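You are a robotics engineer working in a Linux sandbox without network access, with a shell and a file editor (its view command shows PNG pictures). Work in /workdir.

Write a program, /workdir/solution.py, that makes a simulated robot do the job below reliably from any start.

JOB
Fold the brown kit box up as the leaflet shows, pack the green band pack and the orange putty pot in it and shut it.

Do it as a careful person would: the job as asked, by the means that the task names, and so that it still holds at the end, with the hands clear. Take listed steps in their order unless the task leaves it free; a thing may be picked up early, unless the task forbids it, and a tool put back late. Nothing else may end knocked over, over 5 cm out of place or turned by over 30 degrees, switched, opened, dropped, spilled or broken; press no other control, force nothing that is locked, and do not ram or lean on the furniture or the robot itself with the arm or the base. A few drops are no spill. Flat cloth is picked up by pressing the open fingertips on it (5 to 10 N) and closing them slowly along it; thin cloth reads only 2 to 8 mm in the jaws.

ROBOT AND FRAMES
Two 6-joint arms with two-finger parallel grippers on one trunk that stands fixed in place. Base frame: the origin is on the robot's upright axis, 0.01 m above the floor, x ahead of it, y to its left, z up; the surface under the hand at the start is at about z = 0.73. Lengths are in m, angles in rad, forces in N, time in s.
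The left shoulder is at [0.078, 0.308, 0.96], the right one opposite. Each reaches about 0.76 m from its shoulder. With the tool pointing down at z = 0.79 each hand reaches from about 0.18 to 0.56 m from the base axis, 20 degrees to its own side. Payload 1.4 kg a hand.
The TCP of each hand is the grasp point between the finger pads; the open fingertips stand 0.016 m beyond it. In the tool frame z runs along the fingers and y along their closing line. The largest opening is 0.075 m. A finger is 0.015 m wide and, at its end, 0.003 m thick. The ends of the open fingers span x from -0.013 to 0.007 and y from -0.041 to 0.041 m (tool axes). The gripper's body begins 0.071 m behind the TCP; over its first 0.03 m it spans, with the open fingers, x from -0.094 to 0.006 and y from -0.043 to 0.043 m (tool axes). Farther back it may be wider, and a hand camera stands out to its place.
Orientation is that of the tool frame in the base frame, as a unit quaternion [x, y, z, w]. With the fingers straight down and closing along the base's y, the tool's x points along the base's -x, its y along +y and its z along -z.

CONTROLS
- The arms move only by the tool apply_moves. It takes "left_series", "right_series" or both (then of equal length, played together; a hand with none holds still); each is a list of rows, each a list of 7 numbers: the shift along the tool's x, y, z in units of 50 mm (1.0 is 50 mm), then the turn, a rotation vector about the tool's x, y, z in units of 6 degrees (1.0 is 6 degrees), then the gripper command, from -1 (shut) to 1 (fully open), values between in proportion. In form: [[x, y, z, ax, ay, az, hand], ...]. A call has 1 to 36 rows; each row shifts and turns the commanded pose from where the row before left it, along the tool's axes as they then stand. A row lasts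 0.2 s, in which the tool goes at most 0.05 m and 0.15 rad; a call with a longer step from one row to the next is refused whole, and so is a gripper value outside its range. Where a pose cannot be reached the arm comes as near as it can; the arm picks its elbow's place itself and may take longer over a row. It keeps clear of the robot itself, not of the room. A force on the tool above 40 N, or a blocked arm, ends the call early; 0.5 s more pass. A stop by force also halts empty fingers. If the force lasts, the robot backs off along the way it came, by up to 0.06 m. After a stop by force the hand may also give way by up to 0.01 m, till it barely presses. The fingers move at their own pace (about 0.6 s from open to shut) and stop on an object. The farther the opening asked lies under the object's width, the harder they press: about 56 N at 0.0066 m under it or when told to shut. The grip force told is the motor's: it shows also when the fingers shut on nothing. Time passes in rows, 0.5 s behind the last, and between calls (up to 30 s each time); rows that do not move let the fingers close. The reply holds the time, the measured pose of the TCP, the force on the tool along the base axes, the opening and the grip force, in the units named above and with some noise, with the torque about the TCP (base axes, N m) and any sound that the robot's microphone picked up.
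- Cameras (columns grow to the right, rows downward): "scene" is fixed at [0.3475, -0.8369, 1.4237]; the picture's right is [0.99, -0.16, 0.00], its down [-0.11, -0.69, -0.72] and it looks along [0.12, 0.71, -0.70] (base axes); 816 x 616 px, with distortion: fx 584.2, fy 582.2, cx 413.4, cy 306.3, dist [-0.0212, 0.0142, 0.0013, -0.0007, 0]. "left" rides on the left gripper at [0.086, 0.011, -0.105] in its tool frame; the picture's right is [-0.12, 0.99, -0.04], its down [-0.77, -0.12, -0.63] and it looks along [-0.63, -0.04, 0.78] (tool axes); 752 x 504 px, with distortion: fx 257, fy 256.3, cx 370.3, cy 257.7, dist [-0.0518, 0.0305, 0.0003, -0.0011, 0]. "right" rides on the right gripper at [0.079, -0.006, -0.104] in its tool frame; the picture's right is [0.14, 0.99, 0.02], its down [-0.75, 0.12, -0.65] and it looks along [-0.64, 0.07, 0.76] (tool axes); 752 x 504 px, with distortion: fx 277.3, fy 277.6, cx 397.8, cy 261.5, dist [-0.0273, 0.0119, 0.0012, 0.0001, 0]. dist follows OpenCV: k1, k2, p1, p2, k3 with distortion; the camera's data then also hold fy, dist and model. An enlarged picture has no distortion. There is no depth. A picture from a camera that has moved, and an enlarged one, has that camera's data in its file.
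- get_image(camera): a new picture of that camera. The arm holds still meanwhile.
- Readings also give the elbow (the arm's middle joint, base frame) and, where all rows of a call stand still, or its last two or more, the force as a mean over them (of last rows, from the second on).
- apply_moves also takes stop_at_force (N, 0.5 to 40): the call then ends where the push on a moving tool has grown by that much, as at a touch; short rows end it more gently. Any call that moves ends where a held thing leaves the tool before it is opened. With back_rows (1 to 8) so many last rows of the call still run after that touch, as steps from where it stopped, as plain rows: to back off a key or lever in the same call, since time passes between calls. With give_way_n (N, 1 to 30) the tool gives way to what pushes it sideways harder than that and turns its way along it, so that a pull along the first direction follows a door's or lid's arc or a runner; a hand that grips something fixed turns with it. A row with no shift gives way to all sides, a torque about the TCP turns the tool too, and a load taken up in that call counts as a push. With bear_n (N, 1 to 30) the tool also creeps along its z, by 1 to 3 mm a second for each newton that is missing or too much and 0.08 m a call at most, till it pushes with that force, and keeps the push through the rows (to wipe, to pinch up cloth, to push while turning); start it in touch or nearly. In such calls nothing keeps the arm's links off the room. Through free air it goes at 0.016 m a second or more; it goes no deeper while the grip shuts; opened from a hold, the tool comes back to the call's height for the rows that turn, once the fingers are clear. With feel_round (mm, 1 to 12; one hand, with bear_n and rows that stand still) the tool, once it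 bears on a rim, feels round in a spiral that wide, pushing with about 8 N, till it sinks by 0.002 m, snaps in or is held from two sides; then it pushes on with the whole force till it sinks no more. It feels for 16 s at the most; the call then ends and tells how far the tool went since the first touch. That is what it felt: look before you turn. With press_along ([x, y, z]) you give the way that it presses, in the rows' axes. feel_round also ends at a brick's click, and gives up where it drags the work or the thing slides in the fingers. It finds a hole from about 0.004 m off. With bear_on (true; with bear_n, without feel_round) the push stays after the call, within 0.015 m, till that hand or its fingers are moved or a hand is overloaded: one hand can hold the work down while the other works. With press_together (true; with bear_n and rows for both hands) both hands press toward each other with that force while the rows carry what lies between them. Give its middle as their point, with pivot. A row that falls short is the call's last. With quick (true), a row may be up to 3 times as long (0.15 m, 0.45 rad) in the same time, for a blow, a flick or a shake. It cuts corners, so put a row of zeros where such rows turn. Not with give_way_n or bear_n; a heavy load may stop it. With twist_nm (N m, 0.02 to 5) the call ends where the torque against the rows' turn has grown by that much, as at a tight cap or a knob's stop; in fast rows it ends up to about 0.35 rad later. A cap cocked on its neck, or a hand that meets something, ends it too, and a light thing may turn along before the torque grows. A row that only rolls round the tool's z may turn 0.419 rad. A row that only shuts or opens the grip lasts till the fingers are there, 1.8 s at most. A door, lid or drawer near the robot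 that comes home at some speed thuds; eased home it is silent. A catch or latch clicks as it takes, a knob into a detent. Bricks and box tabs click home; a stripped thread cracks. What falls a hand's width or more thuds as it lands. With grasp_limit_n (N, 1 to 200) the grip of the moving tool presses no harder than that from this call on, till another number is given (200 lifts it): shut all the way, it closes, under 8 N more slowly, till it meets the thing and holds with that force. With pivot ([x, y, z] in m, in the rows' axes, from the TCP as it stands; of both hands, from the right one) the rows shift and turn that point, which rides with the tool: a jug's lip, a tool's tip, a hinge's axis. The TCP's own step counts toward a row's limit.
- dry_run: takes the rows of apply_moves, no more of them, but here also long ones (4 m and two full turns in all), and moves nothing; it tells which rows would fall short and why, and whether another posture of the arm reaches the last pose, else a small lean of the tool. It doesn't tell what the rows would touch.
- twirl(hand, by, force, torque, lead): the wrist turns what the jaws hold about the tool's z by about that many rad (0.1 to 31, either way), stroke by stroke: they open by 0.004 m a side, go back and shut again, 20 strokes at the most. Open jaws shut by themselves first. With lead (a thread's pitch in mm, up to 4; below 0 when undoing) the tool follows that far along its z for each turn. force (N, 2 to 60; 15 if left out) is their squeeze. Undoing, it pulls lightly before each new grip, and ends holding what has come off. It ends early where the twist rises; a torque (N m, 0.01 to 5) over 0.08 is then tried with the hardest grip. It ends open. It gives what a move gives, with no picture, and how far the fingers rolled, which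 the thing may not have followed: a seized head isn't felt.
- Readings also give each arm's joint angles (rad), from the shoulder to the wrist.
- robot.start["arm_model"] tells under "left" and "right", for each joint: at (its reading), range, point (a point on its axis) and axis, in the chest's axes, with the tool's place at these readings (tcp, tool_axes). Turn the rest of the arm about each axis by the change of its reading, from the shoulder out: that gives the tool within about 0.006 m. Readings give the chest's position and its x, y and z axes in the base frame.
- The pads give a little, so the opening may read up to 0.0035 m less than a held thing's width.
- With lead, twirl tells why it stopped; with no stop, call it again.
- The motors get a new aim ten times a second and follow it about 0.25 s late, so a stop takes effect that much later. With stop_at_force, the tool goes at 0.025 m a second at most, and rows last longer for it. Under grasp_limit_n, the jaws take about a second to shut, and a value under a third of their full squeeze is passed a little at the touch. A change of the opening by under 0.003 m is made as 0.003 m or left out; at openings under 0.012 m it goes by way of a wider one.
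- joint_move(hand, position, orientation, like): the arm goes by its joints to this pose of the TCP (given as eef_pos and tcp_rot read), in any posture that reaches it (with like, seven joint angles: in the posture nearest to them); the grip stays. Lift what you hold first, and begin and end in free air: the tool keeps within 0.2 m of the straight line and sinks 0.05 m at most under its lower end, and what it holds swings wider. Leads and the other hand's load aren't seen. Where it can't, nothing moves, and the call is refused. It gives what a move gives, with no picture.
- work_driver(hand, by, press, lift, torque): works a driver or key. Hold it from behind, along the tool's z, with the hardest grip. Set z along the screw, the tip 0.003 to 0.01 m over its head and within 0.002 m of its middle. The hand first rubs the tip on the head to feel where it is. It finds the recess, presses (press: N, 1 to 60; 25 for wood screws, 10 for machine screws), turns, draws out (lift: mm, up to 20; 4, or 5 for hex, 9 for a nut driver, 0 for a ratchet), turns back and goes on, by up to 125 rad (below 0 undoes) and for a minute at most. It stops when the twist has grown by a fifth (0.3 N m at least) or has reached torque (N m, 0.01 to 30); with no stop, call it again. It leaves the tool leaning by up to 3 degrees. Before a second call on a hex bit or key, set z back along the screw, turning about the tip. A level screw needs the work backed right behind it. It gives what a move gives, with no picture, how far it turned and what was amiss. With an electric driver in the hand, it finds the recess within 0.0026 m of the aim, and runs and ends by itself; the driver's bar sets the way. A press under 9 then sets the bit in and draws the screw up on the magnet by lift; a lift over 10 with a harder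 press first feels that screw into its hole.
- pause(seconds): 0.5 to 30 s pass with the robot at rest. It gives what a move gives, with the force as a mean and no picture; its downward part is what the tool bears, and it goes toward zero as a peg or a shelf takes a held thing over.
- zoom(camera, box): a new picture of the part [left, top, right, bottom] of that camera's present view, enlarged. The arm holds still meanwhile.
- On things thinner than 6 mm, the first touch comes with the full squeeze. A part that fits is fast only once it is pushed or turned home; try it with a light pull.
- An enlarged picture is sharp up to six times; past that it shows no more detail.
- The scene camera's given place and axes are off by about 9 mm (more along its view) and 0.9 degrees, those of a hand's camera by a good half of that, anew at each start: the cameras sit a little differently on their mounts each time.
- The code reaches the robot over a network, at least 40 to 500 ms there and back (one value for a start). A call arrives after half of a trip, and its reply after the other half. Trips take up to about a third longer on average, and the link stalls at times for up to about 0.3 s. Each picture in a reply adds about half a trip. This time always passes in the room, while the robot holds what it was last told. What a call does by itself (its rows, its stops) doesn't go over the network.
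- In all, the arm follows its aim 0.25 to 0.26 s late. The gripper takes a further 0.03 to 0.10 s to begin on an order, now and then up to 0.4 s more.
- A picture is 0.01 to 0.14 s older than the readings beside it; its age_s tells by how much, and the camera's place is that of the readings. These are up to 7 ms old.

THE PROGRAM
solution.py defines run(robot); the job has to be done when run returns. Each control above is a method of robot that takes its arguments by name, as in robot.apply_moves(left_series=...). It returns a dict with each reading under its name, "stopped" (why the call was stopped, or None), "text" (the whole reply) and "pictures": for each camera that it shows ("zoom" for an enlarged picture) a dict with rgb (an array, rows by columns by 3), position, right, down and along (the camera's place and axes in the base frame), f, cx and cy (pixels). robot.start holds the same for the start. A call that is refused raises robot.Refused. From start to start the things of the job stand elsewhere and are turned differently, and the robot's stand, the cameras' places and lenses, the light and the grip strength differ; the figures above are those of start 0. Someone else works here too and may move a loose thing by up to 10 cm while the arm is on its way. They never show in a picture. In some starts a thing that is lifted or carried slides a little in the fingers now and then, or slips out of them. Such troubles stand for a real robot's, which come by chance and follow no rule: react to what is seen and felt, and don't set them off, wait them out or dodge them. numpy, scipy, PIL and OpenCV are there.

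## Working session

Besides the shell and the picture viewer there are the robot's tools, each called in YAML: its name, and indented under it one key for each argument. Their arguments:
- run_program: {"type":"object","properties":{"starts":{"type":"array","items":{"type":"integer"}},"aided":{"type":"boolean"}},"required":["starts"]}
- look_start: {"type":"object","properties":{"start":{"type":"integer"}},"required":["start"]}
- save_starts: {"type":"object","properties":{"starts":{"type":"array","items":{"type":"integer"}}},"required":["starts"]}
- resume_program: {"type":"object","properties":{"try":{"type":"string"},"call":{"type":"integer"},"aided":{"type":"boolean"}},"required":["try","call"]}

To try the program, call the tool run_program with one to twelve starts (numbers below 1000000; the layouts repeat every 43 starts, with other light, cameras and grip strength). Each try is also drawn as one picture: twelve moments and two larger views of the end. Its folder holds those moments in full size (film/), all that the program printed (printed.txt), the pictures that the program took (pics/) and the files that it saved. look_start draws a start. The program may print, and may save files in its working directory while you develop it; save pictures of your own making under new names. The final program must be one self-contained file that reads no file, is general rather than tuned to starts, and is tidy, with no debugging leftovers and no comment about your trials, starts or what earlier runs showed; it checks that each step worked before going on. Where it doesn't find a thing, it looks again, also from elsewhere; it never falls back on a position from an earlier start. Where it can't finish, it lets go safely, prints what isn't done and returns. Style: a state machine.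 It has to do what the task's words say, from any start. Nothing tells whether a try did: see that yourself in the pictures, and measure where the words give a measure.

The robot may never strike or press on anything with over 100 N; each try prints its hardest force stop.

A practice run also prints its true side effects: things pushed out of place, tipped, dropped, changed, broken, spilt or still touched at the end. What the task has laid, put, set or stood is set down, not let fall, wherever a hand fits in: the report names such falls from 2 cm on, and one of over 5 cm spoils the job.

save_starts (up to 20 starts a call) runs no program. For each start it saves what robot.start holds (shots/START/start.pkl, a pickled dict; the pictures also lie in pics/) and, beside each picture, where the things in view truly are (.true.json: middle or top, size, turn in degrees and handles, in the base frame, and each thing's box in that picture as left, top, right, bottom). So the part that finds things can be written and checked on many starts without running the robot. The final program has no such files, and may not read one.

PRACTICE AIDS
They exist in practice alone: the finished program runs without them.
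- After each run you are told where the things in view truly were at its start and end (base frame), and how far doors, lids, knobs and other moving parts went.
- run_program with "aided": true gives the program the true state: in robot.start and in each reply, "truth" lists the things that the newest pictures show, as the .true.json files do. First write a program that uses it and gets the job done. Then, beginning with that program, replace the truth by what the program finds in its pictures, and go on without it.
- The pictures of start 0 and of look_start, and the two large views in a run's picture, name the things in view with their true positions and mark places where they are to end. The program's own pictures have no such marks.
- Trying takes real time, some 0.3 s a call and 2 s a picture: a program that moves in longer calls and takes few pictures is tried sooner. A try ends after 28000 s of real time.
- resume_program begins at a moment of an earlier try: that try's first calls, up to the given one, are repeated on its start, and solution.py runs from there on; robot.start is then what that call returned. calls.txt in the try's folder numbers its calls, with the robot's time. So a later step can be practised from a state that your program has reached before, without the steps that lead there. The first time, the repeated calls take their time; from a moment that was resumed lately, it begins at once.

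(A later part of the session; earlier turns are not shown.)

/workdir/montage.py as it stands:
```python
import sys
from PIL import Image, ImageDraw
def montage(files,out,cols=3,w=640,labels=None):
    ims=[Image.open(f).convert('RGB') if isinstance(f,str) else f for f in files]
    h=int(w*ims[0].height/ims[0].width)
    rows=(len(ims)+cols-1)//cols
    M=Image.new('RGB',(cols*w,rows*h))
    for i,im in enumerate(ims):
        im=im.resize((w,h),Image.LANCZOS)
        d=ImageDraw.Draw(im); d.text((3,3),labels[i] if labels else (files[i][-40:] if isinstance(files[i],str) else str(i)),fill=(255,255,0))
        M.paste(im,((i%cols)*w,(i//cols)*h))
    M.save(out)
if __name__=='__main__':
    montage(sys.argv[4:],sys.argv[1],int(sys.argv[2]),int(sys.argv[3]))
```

View /workdir/tmp/m.png

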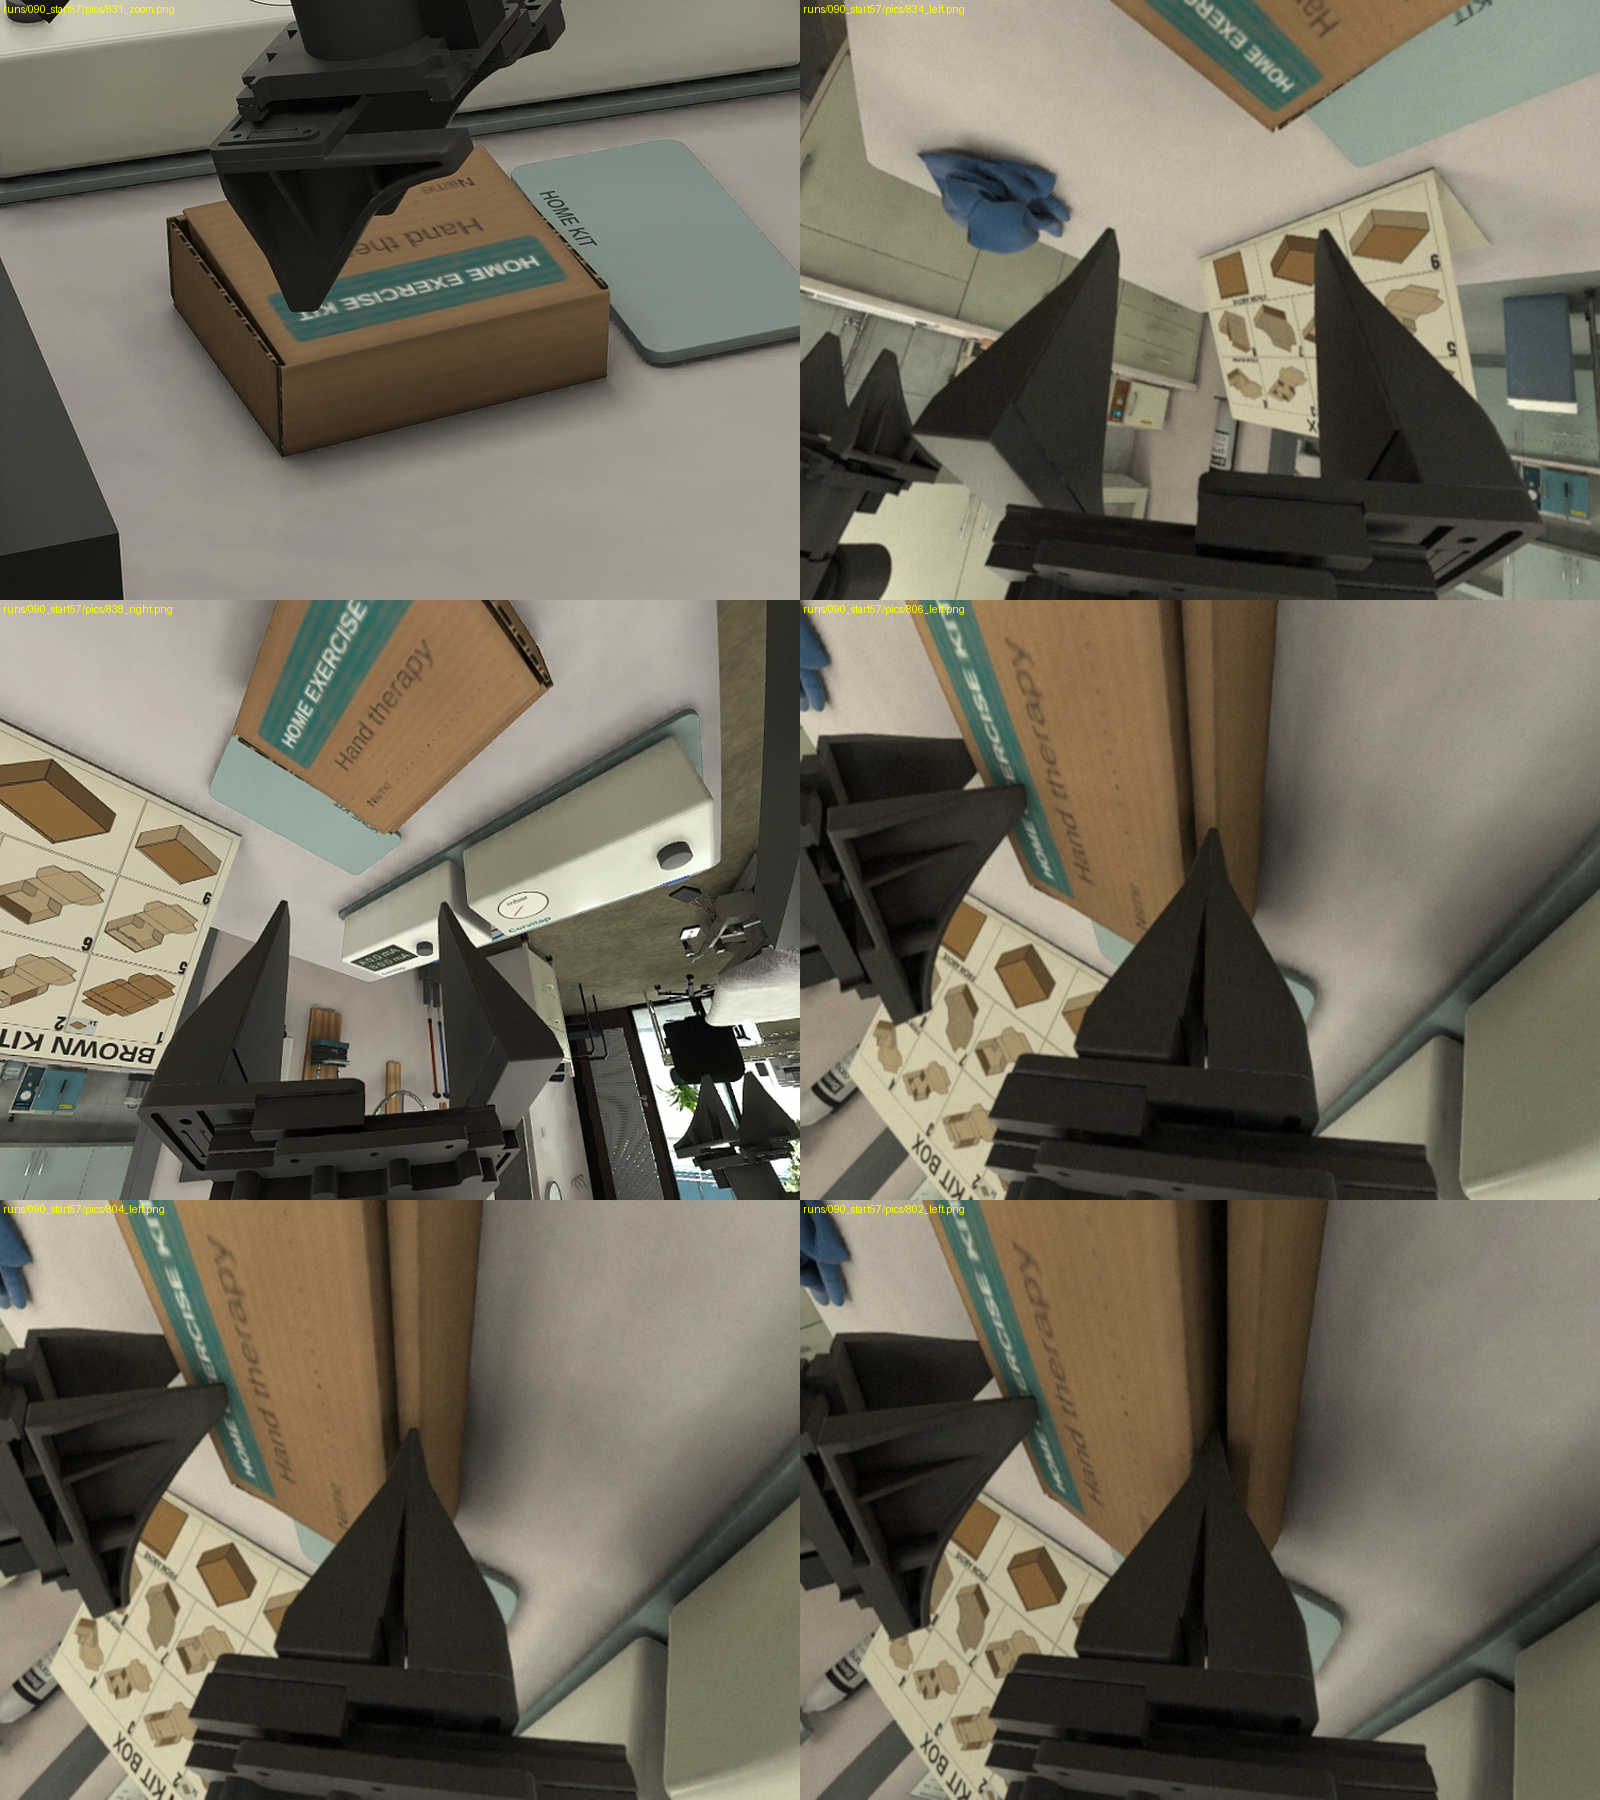

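```bash
cd /workdir && for d in runs/08[6-9]_start* runs/090_start*; do if grep -q "CK None" $d/log.txt 2>/dev/null; then echo -n "$d "; grep " fit " $d/log.txt | tail -1 | cut -c1-200; fi; done
```

```text
runs/087_start11 #758 fit slr 0.85 [406.   2.] 19 d [-3.  5.  1.] 0  rim=81/89 inner=98/90 back=90/88 lid=90/94 flap=102/85 nbe=95/90
runs/087_start16 #1106 fit slr 0.88 [380. -44.] 4 d [1. 4. 4.] 1  rim=81/88 inner=98/91 back=89/88 lid=94/95 flap=72/85
runs/087_start3 #752 fit slr 0.83 [363.   5.] -16 d [-6. -0.  3.] 0  rim=81/85 inner=98/94 back=89/88 lid=90/95 flap=75/85 nbe=94/90
runs/089_start1 #811 fit slr 0.81 [385. -89.] 3 d [-2.  2.  3.] 0  back=89/87 lid=89/90 flap=69/90 fw=98/88
runs/089_start12 #775 fit slr 0.88 [404. -46.] 3 d [ 2. -4.  1.] -1  rim=80/87 inner=98/92 back=88/88 lid=90/95 flap=67/85 fbe=95/90
runs/089_start17 #904 fit slr 0.78 [389. -28.] 4 d [5. 2. 2.] 1  rim=81/86 inner=99/93 back=89/88 lid=89/94 flap=71~3/86 nbe=97/90
runs/089_start19 #805 fit slr 0.84 [385.  -8.] 3 d [-9. -1.  3.] 0  rim=81/76 back=90/88 lid=90/95 flap=68~5/85
runs/089_start2 #727 fit slr 0.85 [ 397. -109.] 2 d [ 1. -9.  3.] -1  back=89/88 lid=94/95 flap=72/85 nbe=94/90
runs/089_start4 #743 fit slr 0.85 [ 388. -151.] 2 d [ 5. -1.  4.] 0  back=91/88 lid=88/94 flap=77/86
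runs/089_start6 #772 fit slr 0.87 [ 388. -118.] 2 d [-5. -1.  2.] 0  back=89/88 lid=89/94 flap=73/86 nw=99/93 fbe=94/90
runs/089_start7 #890 fit slr 0.86 [355. -61.] 4 d [-0. -1.  1.] 1  back=100/88 lid=79/94 flap=76/86
runs/090_start15 #755 fit slr 0.81 [385. -71.] 4 d [ 5. -8. -3.] 0  back=91/88 lid=88/95 flap=77/85 nbe=95/90
runs/090_start18 #712 fit slr 0.79 [386. -69.] 2 d [ 11. -16.  -3.] 0  back=91/90 lid=88/92 flap=72/88
runs/090_start43 #767 fit slr 0.83 [ 389. -113.] 2 d [ 0. -6.  5.] -1  back=89/88 lid=93/93 flap=71/86 fbe=95/90
runs/090_start46 #829 fit slr 0.86 [388. -54.] 4 d [-2.  8. -4.] 1  back=89/88 lid=89/93 flap=68/87 nw=102/95
runs/090_start54 #951 fit slr 0.76 [392. -73.] 3 d [ 3. -9. -5.] 0  rim=80/76 inner=98/103 back=96/88 lid=81/94 flap=79/86
runs/090_start56 #750 fit slr 0.82 [390. -59.] 3 d [-1.  3. -4.] 1  back=91/88 lid=87/95 flap=78/85 nbe=94/90 fbe=94/90
runs/090_start57 #778 fit slr 0.88 [ 383. -135.] 5 d [ 8. -3.  1.] 0  rim=81/76 inner=99/103 back=88/88 lid=88/88 flap=76/91
runs/090_start59 #1009 fit slr 0.76 [377. -66.] 7 d [-1.  5. -6.] 2  back=94/88 lid=84/95 flap=77/85
runs/090_start8 #925 fit slr 0.83 [ 372. -129.] -4 d [3. 7. 1.] 1  back=88/88 lid=90/95 flap=72/85
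```

```bash
cd /workdir && for s in 48 52; do grep -n "covered\|draw\|TROUBLE\|CK" runs/090_start$s/log.txt | head -16 | cut -c1-200; grep " fit " runs/090_start$s/log.txt | tail -1; done; cat src/i_table.py
```

```text
15:#19 covered 8
16:#19 CK sides t50
29:#48 CK sides t110
52:#81 CK sides t179
53:#81 CK uncover t179
54:#81 draw [  402.2     9.9 24771. ] -7.039010524749756 [0. 0. 0. 0. 0.]
55:#81 draw [  417.2    14.5 24771. ] -6.785273551940918 [0. 0. 0. 0. 0.]
56:#81 draw [  389.      1.5 24771. ] -6.949782371520996 [0.  0.4 0.  0.  0. ]
57:#81 draw [  378.3   -10.  24771. ] -6.909966468811035 [0.3 4.9 0.  0.  0. ]
59:#81 TROUBLE the hands have no room for the next step
65:#90 draw [  400.3     9.3 24896. ] -7.405459880828857 [0. 0. 0. 0. 0.]
66:#90 draw [  415.2    14.  24896. ] -7.328927516937256 [0. 0. 0. 0. 0.]
67:#90 draw [  387.1     0.9 24896. ] -7.332980632781982 [0.  1.5 0.  0.  0. ]
68:#90 draw [  376.5   -10.6 24896. ] -7.349610328674316 [0.7 5.4 0.  0.  0. ]
70:#90 TROUBLE the hands have no room for the next step
76:#96 draw [  401.1    10.8 24948.3] -6.988048553466797 [0. 0. 0. 0. 0.]
#132 fit lr 0.92 [426. -43.] 25 d [-8.  9. -1.] 0  
15:#20 covered 209
16:#20 CK sides t44
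29:#50 CK sides t101
55:#85 CK sides t165
56:#85 CK uncover t165
57:#85 draw [ 396.1 -126.  1561.2] -14.820486307144165 [0.  2.9 0.  0.  0. ]
58:#85 draw [ 411.7 -127.6 1561.2] -14.808475971221924 [0.  3.4 0.  0.  0. ]
59:#85 draw [ 380.6 -128.5 1561.2] -14.391183853149414 [0.  6.2 0.  0.  0. ]
60:#85 draw [ 366.3 -134.8 1561.2] -14.159739017486572 [0.  8.3 0.  0.  0. ]
62:#85 TROUBLE the hands have no room for the next step
67:#97 draw [ 395.2 -123.3 1558.5] -13.542473316192627 [0.  2.9 0.  0.  0. ]
68:#97 draw [ 410.8 -125.  1558.5] -13.77636194229126 [0.  1.8 0.  0.  0. ]
69:#97 draw [ 379.7 -125.8 1558.5] -13.573706150054932 [0.  5.3 0.  0.  0. ]
70:#97 draw [ 365.4 -132.2 1558.5] -13.599395751953125 [0. 7. 0. 0. 0.]
72:#97 TROUBLE the hands have no room for the next step
78:#105 draw [ 393.2 -123.8 1864. ] -13.477683067321777 [0.  2.9 0.  0.  0. ]
#153 fit lr 0.87 [ 394. -183.] 2 d [-7. 10.  4.] 1  


# ----------------------------------------------------------------------------
# The table from above
# ----------------------------------------------------------------------------

CELL = 4 * MM
SHADOW = PLATFORM[0][1] + 0.025
CORNER = np.array([-0.1, -0.8, 0])
GRID = CORNER + np.stack(np.mgrid[:260, :350, :1], -1)[:, :, 0] * CELL


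def painted(shapes, size=GRID.shape[:2], corner=CORNER):
    """A map with the convex hulls of these sets of points filled in."""
    out = np.zeros(size, np.float32)
    for points in shapes:
        cells = np.round((points - corner)[:, 1::-1] / CELL * 16).astype(np.int32)
        cv2.fillConvexPoly(out, cv2.convexHull(cells), 1, shift=4)
    return out


def grown(area, distance):
    return cv2.distanceTransform((area == 0).astype(np.uint8), cv2.DIST_L2, 5) * CELL <= distance


class Overhead:
    """A view laid onto a level plane, with its colours as logarithms relative to the table's."""

    def __init__(self, belief, view, height=0.0):
        camera = belief.camera(view)[0]
        self.eye, self.level = camera[:3, 3], belief.box[2, 3] + height
        points = apply(inverse(camera), GRID + self.level * Z)
        pixels = view.pixels(points)
        self.seen = view.inside(pixels) & (sample(view.hidden, pixels) == 0)
        self.seen &= np.abs(points[..., :2]).max(-1) < 1.6 * points[..., 2]
        self.seen &= np.linalg.norm(points, axis=-1) < 3 * (self.eye[2] - self.level)
        colour = np.log(sample(view.smooth, pixels))
        self.colour = colour - self.table_colour(colour)
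        self.warmth = self.colour[..., 0] - self.colour[..., 2]

    def table_colour(self, colour):
        """The usual colour of the brighter parts before the robot."""
        middle = colour[self.seen & (np.linalg.norm(GRID - (0.5, -0.25, 0), axis=-1) < 0.3)]
        if not len(middle):
            return np.zeros(3)
        return np.median(middle[middle[:, 2] > np.percentile(middle[:, 2], 92) - 0.25], 0)

    def card(self):
        """From 1 where it shows card to -1 where it shows something else."""
        return (np.clip(np.minimum(self.warmth - 0.2, 0.8 - self.warmth) / 0.07, -1, 1) * self.seen).astype(np.float32)

    def cast(self, points):
        """Where points appear on the plane."""
        rays = points - self.eye
        return self.eye + rays * ((self.level - self.eye[2]) / np.minimum(rays[:, 2:], -0.03))


def locate_box(belief, views, turns, folds):
    """Searches the table for the box, folded in one of the expected ways; gives how well it matches, up to 1."""
    overheads = [Overhead(belief, view) for view in views]
    half, centre = 100, belief.box[:3, 3]
    cards = [np.pad(overhead.card(), half) for overhead in overheads]
    best = -np.inf,
    for yaw, (angles, _) in itertools.product(belief.yaw + turns, guesses(belief.angles, folds)):
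        shapes = [apply(frame(spin(Z, yaw), centre), outline) for outline in outlines({**belief.angles, **angles})]
        masks = [painted(map(overhead.cast, shapes), (2 * half + 1,) * 2, centre - half * CELL) for overhead in overheads]
        scores = sum(cv2.matchTemplate(card, mask, cv2.TM_CCORR) for card, mask in zip(cards, masks))
        if scores.max() > best[0]:
            best = scores.max(), yaw, np.unravel_index(scores.argmax(), scores.shape), masks
    score, yaw, (row, column), masks = best
    seen = sum((np.abs(card[row:row + 2 * half + 1, column:column + 2 * half + 1]) * mask).sum()
               for card, mask in zip(cards, masks))
    belief.expect_box(*GRID[row, column, :2], (yaw + 180) % 360 - 180, 12 * MM, 3)
    return score / (seen + 300)


def table_colours(belief, views):
    """The colours that the views show on the table, masked where they do not see it."""
    overheads = [Overhead(belief, view) for view in views]
    return np.ma.array([o.colour for o in overheads], mask=[np.dstack([~o.seen] * 3) for o in overheads])


def cloth_on_flap(belief, views):
    """The points of the flat flap on which something of a cold colour lies."""
    warmth = np.ma.median(table_colours(belief, views), 0).filled(0) @ (1, 0, -1)
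    cold = cv2.morphologyEx((warmth < -0.3).astype(np.uint8), cv2.MORPH_OPEN, np.ones((3, 3))) > 0
    return GRID[cold & grown(painted([apply(belief.box, PANELS["flap"].outline)]), CELL)]


def prism(points, low, high):
    return np.vstack([np.asarray(points) * [1, 1, 0] + level * Z for level in (low, high)])


class TableMap:
    """What surrounds the flat blank: the table's near edge, the instruments on its left, and loose things."""

    def __init__(self, belief, views):
        colours = table_colours(belief, views)
        colour = np.ma.median(colours, 0).data
        warmth = colour[..., 0] - colour[..., 2]
        self.centre = belief.box[:3, 3]
        blank = painted(apply(belief.box, outline) for outline in outlines({}))
        seen = ~colours.mask.all((0, 3))
        self.known = seen & ~grown(blank, 6 * MM)
        self.dark = (colour.mean(2) < -0.4) & (warmth > -0.4) & (GRID[..., 0] > SHADOW)
        self.fence = self.border(90, 14)
        self.brink = self.border(bearing_of(self.fence[0]) + 90, 4)
        within = (self.support(GRID) > 0.02) & (self.before_fence(GRID) > 8 * MM) & (GRID[..., 0] > SHADOW)
        things = (np.abs(warmth - 0.07) > 0.14) | (colours.mean(3).max(0).filled(0) < -0.5)
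        things = (np.where(self.known, things, warmth < -0.2) & seen & within).astype(np.uint8)
        things = cv2.morphologyEx(things, cv2.MORPH_OPEN, np.ones((3, 3)))
        table = self.centre[2]
        self.pieces = {}
        for number, contour in enumerate(cv2.findContours(things, cv2.RETR_EXTERNAL, cv2.CHAIN_APPROX_NONE)[0]):
            columns, rows = cv2.convexHull(contour)[:, 0].T
            hull = GRID[rows, columns]
            if 100 < cv2.contourArea(contour) and np.linalg.norm(hull - (0.42, -0.2, 0), axis=1).min() < 0.42:
                area = (painted([hull]) > 0) & (things > 0)
                heap = np.median(colour[area]) < -0.55 and np.median(warmth[area]) < -0.3
                self.pieces["cloth" if heap else "flat", number] = prism(hull, 0, table + (0.07 if heap else 0.01))
        taken = painted(self.pieces.values()) + (self.before_fence(GRID) < 0) > 0
        outside, inside = (cv2.distanceTransform(area.astype(np.uint8), cv2.DIST_L2, 5) for area in (~taken, taken))
        self.spare = (outside - inside) * CELL
        for (way, distance), start, height in ((self.fence, 10 * MM, 0.125), (self.brink, 0, 0)):
            corners = [way * (distance + depth) + np.cross(way, Z) * along for depth in (start, 1) for along in (-1, 1)]
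            self.pieces["border", height] = prism(corners, 0, table + height)

    def border(self, bearing, play):
        """The straight line, roughly across this bearing, at which the bright table ends: its normal and distance."""
        best = 0.2, 0.3 + self.centre @ heading(bearing), tuple(heading(bearing))
        near = self.known & (np.abs((GRID - self.centre) @ heading(bearing + 90)) < 0.33)
        for way in map(heading, bearing + np.arange(-play, play + 0.1, 0.5)):
            bins = np.clip(((GRID - self.centre)[near] @ way / CELL).astype(int), 0, 120)
            share = np.bincount(bins, self.dark[near], 121) / (np.bincount(bins, minlength=121) + 4)
            rise = np.correlate(share, [-0.1] * 6 + [-0.2] * 2 + [0.5] * 2) - 0.002 * np.arange(112)
            step = rise[15:].argmax() + 15
            best = max(best, (rise[step], (step + 8) * CELL + self.centre @ way, tuple(way)))
        return np.array(best[2]), best[1]

    def clearance(self, points):
        return sample(self.spare, (points - CORNER)[..., 1::-1] / CELL)

    def support(self, points):
        """How far points are within the table's near edge."""
        return self.brink[1] - points @ self.brink[0]

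    def before_fence(self, points):
        return self.fence[1] - points @ self.fence[0]


# ----------------------------------------------------------------------------
# The things to be packed
# ----------------------------------------------------------------------------

ROUND = np.array([heading(angle) for angle in range(5, 360, 10)])
MAT = 10 * MM


class Item:
    """A flat thing of a strong colour; its pose is that of the middle of its underside."""

    def __init__(self, name, size, corner, edge, tint, berths):
        self.name, self.size, self.tint = name, np.array(size) * MM, np.array(tint)
        self.round = size[0] == size[1]
        core, rises = np.sign(ROUND) * (self.size / 2 - corner * MM), np.radians([0, 45, 90])
        self.body = np.vstack([prism(core + ROUND * (corner - edge + edge * np.sin(rise)) * MM, low, self.size[2] - low)
                               for rise, low in zip(rises, edge * (1 - np.cos(rises)) * MM)])
        self.bulk = self.body + 4 * MM * np.sign(self.body - self.body.mean(0))
        self.berths = [frame(spin(Z, yaw), (sx * x * MM, sy * y * MM, 0)) for x, y, yaw in berths
                       for sx in (1, -1) for sy in (1, -1)]
        self.pose, self.grip, self.packed, self.fallen = None, None, None, False

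    @property
    def propped(self):
        return abs(self.pose[2, 2]) < 0.98

    def rays(self, view):
        """The camera's rays that show its colour, and which of them are in plain sight."""
        colour = np.log(view.smooth)
        colour -= np.median(colour[colour[..., 2] >= np.percentile(colour[..., 2], 90)], 0)
        strength = ((colour @ self.tint.T).min(2) * (view.smooth.max(2) > 35)).astype(np.float32)
        broad = cv2.morphologyEx(strength, cv2.MORPH_OPEN, np.ones((5, 5)))
        labels = cv2.connectedComponents((strength > np.clip(broad + 0.15, 0.25, 1)).astype(np.uint8))[1]
        pixels = np.argwhere(np.isin(labels, labels[broad > 1.1]))[:, ::-1]
        if not len(pixels):
            return np.zeros((0, 3)), np.zeros(0, bool)
        flat = cv2.undistortPoints(((pixels - view.centre) / view.focal)[:, None], np.eye(3), view.dist)[:, 0]
        return np.c_[flat, np.ones(len(flat))], view.inside(pixels) & (view.hidden[pixels[:, 1], pixels[:, 0]] == 0)

    def fit(self, camera, rays, plain, guesses, spreads):
        """The pose near a guess, and as low as it, whose outline best matches the rays, and the share that matches."""
        reach = rays @ ROUND.T
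        plain, reach = plain[reach.argmax(0)], reach.max(0)

        def misses(change, guess):
            body = apply(guess @ twist(change * spreads), self.body)
            raised = body[:, 2].min() - apply(guess, self.body)[:, 2].min()
            body = apply(inverse(camera), body)
            depth = np.maximum(body[:, 2:], 0.01)
            off = ((body / depth @ ROUND.T).max(0) - reach)[plain] / (0.004 + MM / depth.mean())
            return np.r_[change, raised / (4 * MM), np.sign(off) * np.sqrt(np.log1p(off ** 2))]

        result, guess = min(((least_squares(misses, np.zeros(6), max_nfev=40, args=(guess,)), guess)
                             for guess in guesses), key=lambda found: found[0].cost)
        share = (np.abs(result.fun[7:]) < 1.35).sum() / (0.6 * plain.sum() + 0.4 * len(ROUND))
        return guess @ twist(result.x * spreads), share

    def tipped(self, pose, bearing, tilt):
        """A level pose tipped towards a bearing, with its lowest point at the same height."""
        tipped = frame(spin(heading(bearing + 90), tilt) @ pose[:3, :3], pose[:3, 3])
        return shifted(tipped, (pose[2, 3] - apply(tipped, self.body)[:, 2].min()) * Z)

    def find(self, belief, table_map, view):
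        """Its pose where a view shows it lying, and how much of its outline matches."""
        camera = belief.camera(view)[0]
        rays, plain = self.rays(view)
        ways = rays @ camera[:3, :3].T
        spots = camera[:3, 3] + ways * ((belief.box[2, 3] + self.size[2] - camera[2, 3]) / np.minimum(ways[:, 2:], -0.01))
        on_table = (table_map.before_fence(spots) > -0.03) & (table_map.support(spots) > 0)
        on_table &= np.linalg.norm((spots - (0.5, -0.1, 0))[:, :2], axis=1) < 0.42
        if on_table.sum() < 60:
            return None, 0
        own = on_table & (np.linalg.norm(spots - np.median(spots[on_table], 0), axis=1) < self.size[0] + 0.02)
        middle = np.append(cv2.minAreaRect(spots[own if own.any() else on_table, :2].astype(np.float32))[0], belief.box[2, 3])
        in_box = (np.abs(apply(inverse(belief.box), middle)) < 0.08).all()
        middle[2] += HALF_CARD if in_box else MAT * (table_map.clearance(middle[None])[0] < 0.01) - HALF_CARD
        guesses = [frame(spin(Z, yaw), middle) for yaw in range(0, 1 if self.round else 180, 30)]
        fit = functools.partial(self.fit, camera, rays[own], plain[own])
        level, share = fit(guesses, (0.03, 0.03, 0.002, 0.002, 0.002, 0 if self.round else 0.6))
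        if self.fallen:
            lying = frame(level[:3, :3], (*level[:2, 3], middle[2]))
            guesses = [self.tipped(lying, bearing, tilt) for bearing in range(0, 360, 60) for tilt in (25, 70)]
            pose, better = fit(guesses, (0.03, 0.03, 0.03, 0.3, 0.3, 0.3))
            if better > share + 0.15 and pose[2, 2] < 0.98:
                return pose, better
        return level, share


def make_items():
    return [Item("green band pack", (100, 46, 18), 9, 8, [(-2.5, 2.5, 0), (0, 5, -5)], [(38, 0, 90), (20, 24, 0)]),
            Item("orange putty pot", (56, 56, 24), 28, 2, [(1.9, -0.95, -0.95), (2.65, -2.65, 0)], [(42, 28, 0)])]
```

```bash
cd /workdir && rm -f tmp/m.png; ls runs/090_start48/pics | head -30 | tr '\n' ' '; ls runs/090_start48/film; python3 montage.py tmp/m.png 2 800 $(ls runs/090_start48/pics/*zoom.png | sed -n 2p) $(ls runs/090_start52/pics/*zoom.png | sed -n 2p) $(ls runs/090_start48/pics/*right.png | tail -1) $(ls runs/090_start52/pics/*right.png | tail -1); cat tmp/s2.py; cat src/e_room.py
```

```text
000_left.json 000_left.png 000_right.json 000_right.png 000_scene.json 000_scene.png 001_scene.json 001_scene.png 002_left.json 002_left.png 003_right.json 003_right.png 007_right.json 007_right.png 010_right.json 010_right.png 012_right.json 012_right.png 017_left.json 017_left.png 019_left.json 019_left.png 022_left.json 022_left.png 025_scene.json 025_scene.png 028_left.json 028_left.png 041_right.json 041_right.png 00_0s.png
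01_16s.png
02_50s.png
03_71s.png
04_95s.png
05_128s.png
06_157s.png
07_217s.png
08_289s.png
09_387s.png
10_564s.png
11_681s.png
exec(open('tmp/s1.py').read().split('for f in sys')[0])
g=loadck('runs/089_start6/ck706.pkl');b,V,d=loadfit('runs/089_start6/fit720.pkl');g.belief=b
for back,lid in ((30,15),(37,17),(43,21),(55,30),(70,50),(85,70)):
    b.expect('back',back,1);b.expect('lid',lid,1)
    r=Rehearsal(g,b.stand,Hands.shut_lid);print()
    p=r.plans[0][0];sp=g.space('right')
    for up in (0,0.015,0.035):
        pose,gap=p.hover(b.box,up);room=sp.room(pose,gap);i,j=np.unravel_index(sp.last.argmin(),sp.last.shape);print(back,lid,up,round(room*1000),i,(list(PANELS)+['P']+list(g.obstacles)+['arm']*30)[j],end=' | ')
    print()


# ----------------------------------------------------------------------------
# Room to move
# ----------------------------------------------------------------------------

DIRECTIONS = np.array([heading(137.5 * i) * np.sqrt(1 - z * z) + z * Z
                       for i, z in enumerate(np.linspace(0.005, 0.995, 90))] + [X, Y, Z])
AMPLE, ENOUGH, TIGHT, HOPELESS = 20 * MM, 3 * MM, -4.5 * MM, -60 * MM
PADDING = np.repeat([7 * MM, 14 * MM], [len(hand_parts(0.0)), len(LINK_PARTS)])
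MOST_STRAIN = 0.12
FINGER_PARTS = 6
ASIDE = [heading(bearing) * distance for distance in (0.04, 0.08, 0.13) for bearing in range(0, 360, 45)]
CHANCE = np.random.default_rng(0)


class Trouble(Exception):
    """A step did not work."""


class NoRoom(Trouble):
    """A step cannot be made where things now stand."""


class Unseen(Trouble):
    """The pictures do not show what they should."""


def extents(parts, directions):
    along = parts.transpose(1, 0, 2).astype(np.float32) @ directions
    return along.min(0), along.max(0)


def distances(these, those):
    """The gaps between two sets of convex pieces that are given by their extents."""
    return np.maximum(these[0][:, None] - those[1], those[0] - these[1][:, None]).max(2)


class Space:
    """What one arm has to keep clear of: the box, and convex pieces with the distances to be kept."""

    def __init__(self, hand, offsets, box, angles, pieces, touching):
        self.hand, self.offsets, self.box, self.angles, self.touching = hand, offsets, box, angles, touching
        faces = [unit(np.cross(piece[1] - piece[0], Z)) for piece, _ in pieces if np.ptp(piece[:, :2]) > 1]
        self.directions = np.vstack([DIRECTIONS, box[:3, :2].T, *faces]).T.astype(np.float32)
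        self.pieces = np.concatenate([extents(piece[None], self.directions) for piece, _ in pieces], 1)
        self.needs = np.array([np.broadcast_to(need, 2) for _, need in pieces]).T
        self.load = np.zeros((0, 8, 3))
        self.folded = functools.lru_cache(50)(self.fold)

    def fold(self, changes):
        """The extents of all pieces with the box so folded, and the distances that each arm part keeps."""
        frames = panel_frames({**self.angles, **dict(changes)})
        slabs = np.array([apply(self.box @ frames[name], panel.slab) for name, panel in PANELS.items()])
        fingers = [-1 if name in self.touching or pose[2, 2] > 0.99 > 100 * pose[2, 3] else 5 * MM
                   for name, pose in frames.items()]
        needs = np.c_[[fingers, [4 * MM] * len(PANELS)], self.needs]
        others = len(hand_parts(0.0)) + len(LINK_PARTS) + len(self.load) - FINGER_PARTS
        return (np.concatenate([extents(slabs, self.directions), self.pieces], 1),
                np.repeat(needs, (FINGER_PARTS, others), 0))

    def reach(self, pose):
        """The joints for a pose, and their margins to the limits, counted like distances."""
        joints, stretch = solve_joints(self.hand, pose)
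        both = np.array([joints, joints + self.offsets])
        margins = np.minimum(both - JOINT_LOW, JOINT_HIGH - both).min(0)
        return joints, np.append(margins * 0.1, stretch) - 5 * MM

    def rooms(self, pose, gap, angles=()):
        """The spare distances of the arm at this pose: to its limits, to the table and to each piece."""
        joints, margins = self.reach(pose)
        parts = np.concatenate([arm_parts(self.hand, pose, round(gap, 3), joints), apply(pose, self.load)])
        pieces, needs = self.folded(tuple(dict(angles).items()))
        self.last = distances(extents(parts, self.directions), pieces) - needs
        return np.r_[margins, parts[4:, :, 2].min() - self.box[2, 3] - 6 * MM, self.last.min(0)]

    def room(self, pose, gap):
        return self.rooms(pose, gap).min()

    def sweep(self, corners):
        """The poses along straight lines in joint space."""
        for a, b in zip(corners, corners[1:]):
            count = int(np.abs((b - a) * [3, 3, 2, 1.5, 1.5, 1]).max() / 0.13) + 1
            for share in np.arange(1, count + 1) / count:
                yield forward(self.hand, a + (b - a) * share)

    def route(self, start, goal, gap):
        """Poses that lead through free air from start to goal."""
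        def joints(pose):
            return solve_joints(self.hand, pose)[0]

        ends = joints(start), joints(goal)
        if self.room(goal, gap) < 3 * TIGHT:
            raise Trouble("the %s hand's way is barred" % self.hand)
        ends_room = [min(self.room(pose, gap), 10 * MM) - 3 * MM for pose in (start, goal)]

        def shortfall(pose):
            return min(10 * MM, *(room + 0.1 * np.linalg.norm(pose[:3, 3] - end[:3, 3])
                                  for room, end in zip(ends_room, (start, goal)))) - self.room(pose, gap)

        def detours():
            yield []
            for height in (0.03, 0.06, 0.1, 0.15):
                over = [joints(shifted(pose, height * Z)) for pose in (start, goal)]
                yield from (over[:1], over[1:], over)
            for way, height in itertools.product(ASIDE, (0.02, 0.06, 0.12)):
                out, back = ([joints(shifted(pose, way + up * Z)) for up in (0, height)] for pose in (start, goal))
                yield from (back[::-1], out, out + back[::-1])
            for spread in np.linspace(0.1, 0.6, 400):
                share = CHANCE.random()
                yield [end + (PARKED[self.hand] - end) * share * CHANCE.random(6) + CHANCE.normal(0, spread / 2, 6)
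                       for end in ends]

        for detour in detours():
            corners = [ends[0], *detour, ends[1]]
            if all(shortfall(pose) <= 0 for pose in self.sweep(corners)):
                return list(self.sweep(corners))[:-1] + [goal]
        raise Trouble("the %s arm finds no free way" % self.hand)


PARKED = {"left": np.array([0.7, -0.05, 0.2, 1.2, 0.0, 0.0]),
          "right": np.array([-0.7, -0.05, 0.2, 1.2, 0.0, 0.0])}


class Option:
    """One way to use a hand: a plan that is made from numbers between bounds, and the room that it has.

    The plan's stands are the space, pose, opening and folds at which it needs room, and any command
    that goes beyond the pose.
    """

    def __init__(self, family, shares):
        make, bounds, stands = self.family = family
        self.shares = np.clip(shares, 0, 1)
        self.plan = make(*(low + share * (high - low) for (low, high), share in zip(bounds, self.shares)))
        self.poses, rooms = list(self.plan.poses), [self.plan.spare]
        for space, pose, gap, angles, *commands in stands(self.plan):
            rooms.append(space.rooms(pose, gap, angles))
            for command in commands:
                strain = np.linalg.norm((command - pose)[:3, 3])
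                rooms.append(np.append(space.reach(command)[1] + 4 * MM, (MOST_STRAIN - strain) / 3))
            self.poses += [(p, round(gap, 3)) for p in (pose, *commands)]
        self.rooms = np.concatenate(rooms)

    def extents(self):
        parts = np.concatenate([arm_parts(self.plan.hand, *pose) for pose in self.poses])
        low, high = extents(parts, DIRECTIONS.T.astype(np.float32))
        padding = np.tile(PADDING.astype(np.float32), len(self.poses))[:, None]
        return low - padding, high + padding


class Team:
    """An option for one hand, or one for each hand."""

    def __init__(self, options, pair_cost=None):
        self.options, self.pair_cost = options, pair_cost
        self.plans = [option.plan for option in options]
        self.shares = np.concatenate([option.shares for option in options])
        rooms, costs = [option.rooms for option in options], [plan.cost for plan in self.plans]
        if len(options) == 2:
            apart = distances(*(option.extents for option in options)).min(1)
            rooms.append(apart.reshape(len(options[0].poses), -1).min(1))
            costs.append(pair_cost(*self.plans) if pair_cost else 0)
        rooms = np.concatenate(rooms)
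        self.room = rooms.min()
        self.misfit = np.r_[0.08 * np.maximum(1 - rooms / AMPLE, 0) ** 2, np.sqrt(np.add(costs, MM))]
        self.cost = self.misfit @ self.misfit

    def changed(self, change):
        changes = np.split(change, [len(self.options[0].shares)])
        return Team([Option(option.family, option.shares + part) if part.any() else option
                     for option, part in zip(self.options, changes)], self.pair_cost)

    def improved(self, steps):
        """The team after some damped Gauss-Newton steps."""
        if not steps or not len(self.shares):
            return self
        nudges = np.where(self.shares < 0.5, 0.01, -0.01)
        slopes = np.array([self.changed(nudge).misfit - self.misfit for nudge in np.diag(nudges)]).T / nudges
        slopes[:, (self.shares % 1 == 0) & (self.misfit @ slopes * nudges > 0)] = 0
        for damping in (1, 8, 60, 400):
            normal = slopes.T @ slopes + damping * self.cost * np.eye(len(nudges))
            better = self.changed(-np.linalg.solve(normal, self.misfit @ slopes))
            if better.cost < 0.99 * self.cost:
                return better.improved(steps - 1)
        return self


def cheapest(teams, count):
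    return sorted(teams, key=lambda team: team.cost)[:count]


def best_teams(firsts, seconds=(), pair_cost=None):
    """Searches families of options, for one hand or for two, for the most room at the least cost."""
    def draw(families, count, kept, steps):
        for family in families:
            drawn = CHANCE.normal(0.5, 0.3, (count if family[1] else 1, len(family[1])))
            for team in cheapest([Team([Option(family, shares)]) for shares in drawn], kept):
                if team.room > HOPELESS:
                    yield team.improved(steps)

    teams = [team for team in draw(firsts, 14, 2, 2) if team.room > HOPELESS / 3]
    if teams and seconds:
        teams = [Team(first.options + second.options, pair_cost) for second in draw(seconds, 120, 12, 1)
                 for first in teams if first.plans[0].hand != second.plans[0].hand]
    for kept, steps in ((10, 1), (4, 3), (2, 10)):
        teams = [team.improved(steps) for team in cheapest(teams, kept)]
    return teams


def roomiest(*search):
    """The room of the best team, and its plans."""
    teams = []
    for earlier in range(3):
        teams = cheapest(teams + best_teams(*search), 1)
        if teams and teams[0].room > ENOUGH - earlier * 2.5 * MM:
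            break
    log_team(teams)
    return (teams[0].room, teams[0].plans) if teams else (HOPELESS, None)ls: cannot access 'runs/090_start48/pics/*zoom.png': No such file or directory
ls: cannot access 'runs/090_start52/pics/*zoom.png': No such file or directory
```

View /workdir/tmp/m.png

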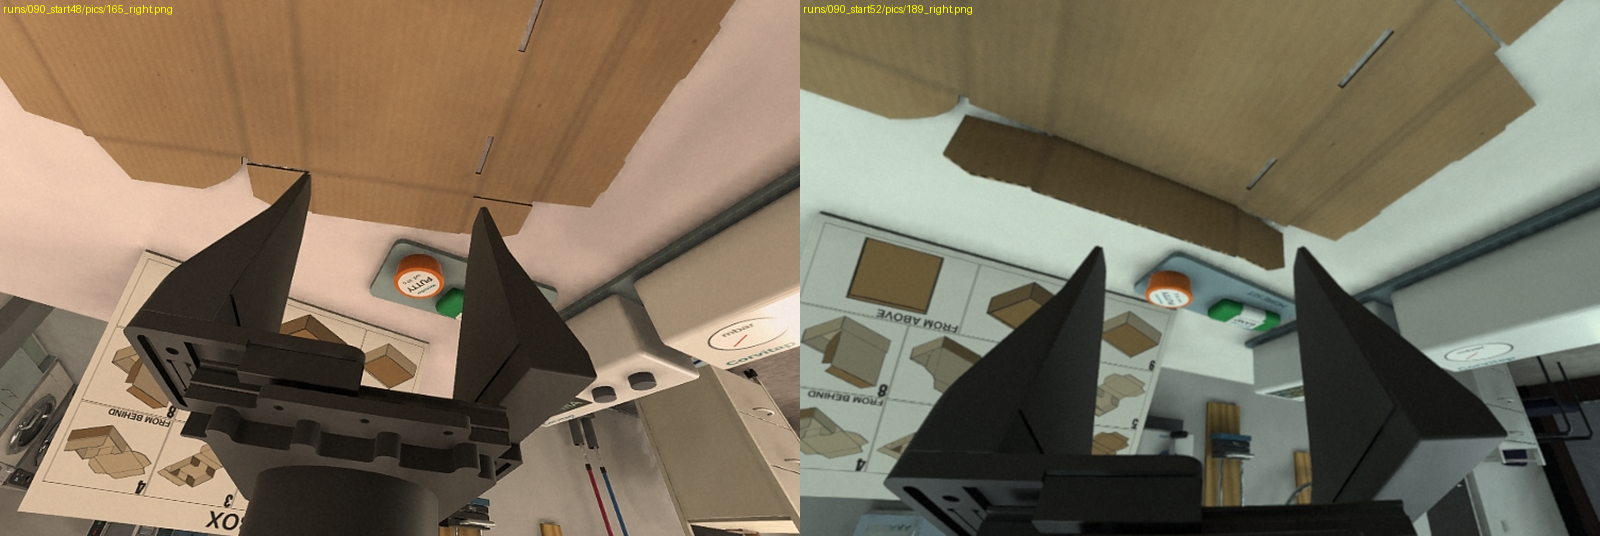

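```bash
cd /workdir && rm -f tmp/m.png; python3 montage.py tmp/m.png 2 816 runs/090_start48/pics/025_scene.png $(ls runs/090_start52/pics/0*scene.png | sed -n 3p) ; cat tmp/s1.py; grep -n "def why" -A25 dev.py exp/harness.py | head -60; grep -n "class Rehearsal" -A50 src/j_pack.py; for d in runs/08*_start* runs/090_start*; do echo $d $(grep covered $d/log.txt | cut -d' ' -f3); done | awk 'NF>1 && $2>0'
```

```text
exec(open('dev.py').read())
_h=open('exp/harness.py').read();exec(_h[_h.index('def why'):_h.index('def upgrade')])
def log_team(teams):
    print('  ',*(teams and (round(teams[0].room * 1000, 1), round(teams[0].cost * 1000), *teams[0].plans, *[why(o) for o in teams[0].options if teams[0].room < 0.003])),end='')
for f in sys.argv[1:]:
    g=loadck('runs/'+f);b=g.belief
    print(f,b.stand,[round(b.angles[n]) for n in COVER],round(bearing_of(g.map.fence[0])))
    for d in (.21,.23):
        st=b.stand+(0,g.map.before_fence(b.box[:3,3])-d,0)
        Rehearsal(g,st,Hands.shut_lid);print(' crowd',g.crowding(st,(0,0)).max().round(3))
exp/harness.py:91:def why(o):
exp/harness.py-92-    out=[]
exp/harness.py-93-    for k,(sp,pose,gap,an,*c) in enumerate(o.family[2](o.plan)):
exp/harness.py-94-        r=sp.rooms(pose,gap,an).min();i,j=np.unravel_index(sp.last.argmin(),sp.last.shape);q,m=sp.reach(pose);m=m.min();mc=min([sp.reach(x)[1].min()+.004 for x in c]+[1])
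exp/harness.py-95-        if min(r,mc)<.003: out.append(f"{k}:{min(r,mc)*1000:.0f} "+('cmd' if mc<r else f'q{np.degrees(q).round()}' if m<=r else f"p{i}-{(list(PANELS)+list('P0123456789abcdefghijklmnopqrstuvwxyz'*9))[j]}" if sp.last.min()<=r else 'table'))
exp/harness.py-96-    return out
exp/harness.py-97-def upgrade(b):
exp/harness.py-98-    if 'left play' not in b.part:
exp/harness.py-99-        n=len(b.mean);b.mean=np.r_[b.mean,np.zeros(12)];c=np.zeros((n+12,)*2);c[:n,:n]=b.cov;c[n:,n:]=np.eye(12)*1e-8;b.cov=c
exp/harness.py-100-        b.part['left play']=n+np.arange(6);b.part['right play']=n+6+np.arange(6)
exp/harness.py-101-    return b
exp/harness.py-102-_restore=restore
exp/harness.py-103-def restore(*a):
exp/harness.py-104-    g=_restore(*a);upgrade(g.belief);return g
284:class Rehearsal(Packer):
285-    """Plans a step, up to its first move, for the box at a stand; notes the plans and their room."""
286-
287-    def __init__(self, hands, stand, step):
288-        vars(self).update(vars(hands), belief=copy.deepcopy(hands.belief), stand=stand, plans=[], room=np.inf)
289-        self.elsewhere = (stand != hands.belief.stand).any()
290-        if self.elsewhere:
291-            self.hold = None
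292-            self.belief.expect_box(*stand, MM, 1)
293-        with contextlib.suppress(Trouble):
294-            step(self)
295-
296-    def choose(self, *search):
297-        room, plans = roomiest(*search)
298-        self.room = min(self.room, room)
299-        self.plans.append(plans)
300-        return plans or self.travel()
301-
302-    @property
303-    def strain(self):
304-        return sum(plan.cost for plans in self.plans for plan in plans or ()) - 20 * min(self.room, ENOUGH)
305-
306-    def travel(self, *_):
307-        raise Trouble("a rehearsal makes no moves")
308-
309-    move = travel
runs/081_start1 90 0
runs/081_start2 4
runs/081_start7 64 4
runs/081_start9 58 0
runs/083_start2 1
runs/083_start9 60 35 0
runs/085_start2 4
runs/085_start9 63 23 0
runs/087_start0 10 2
runs/087_start2 3
runs/087_start9 65 0
runs/089_start1 84 21 6
runs/089_start2 3
runs/089_start7 59 10
runs/090_start43 14 0
runs/090_start48 8
runs/090_start52 209
```

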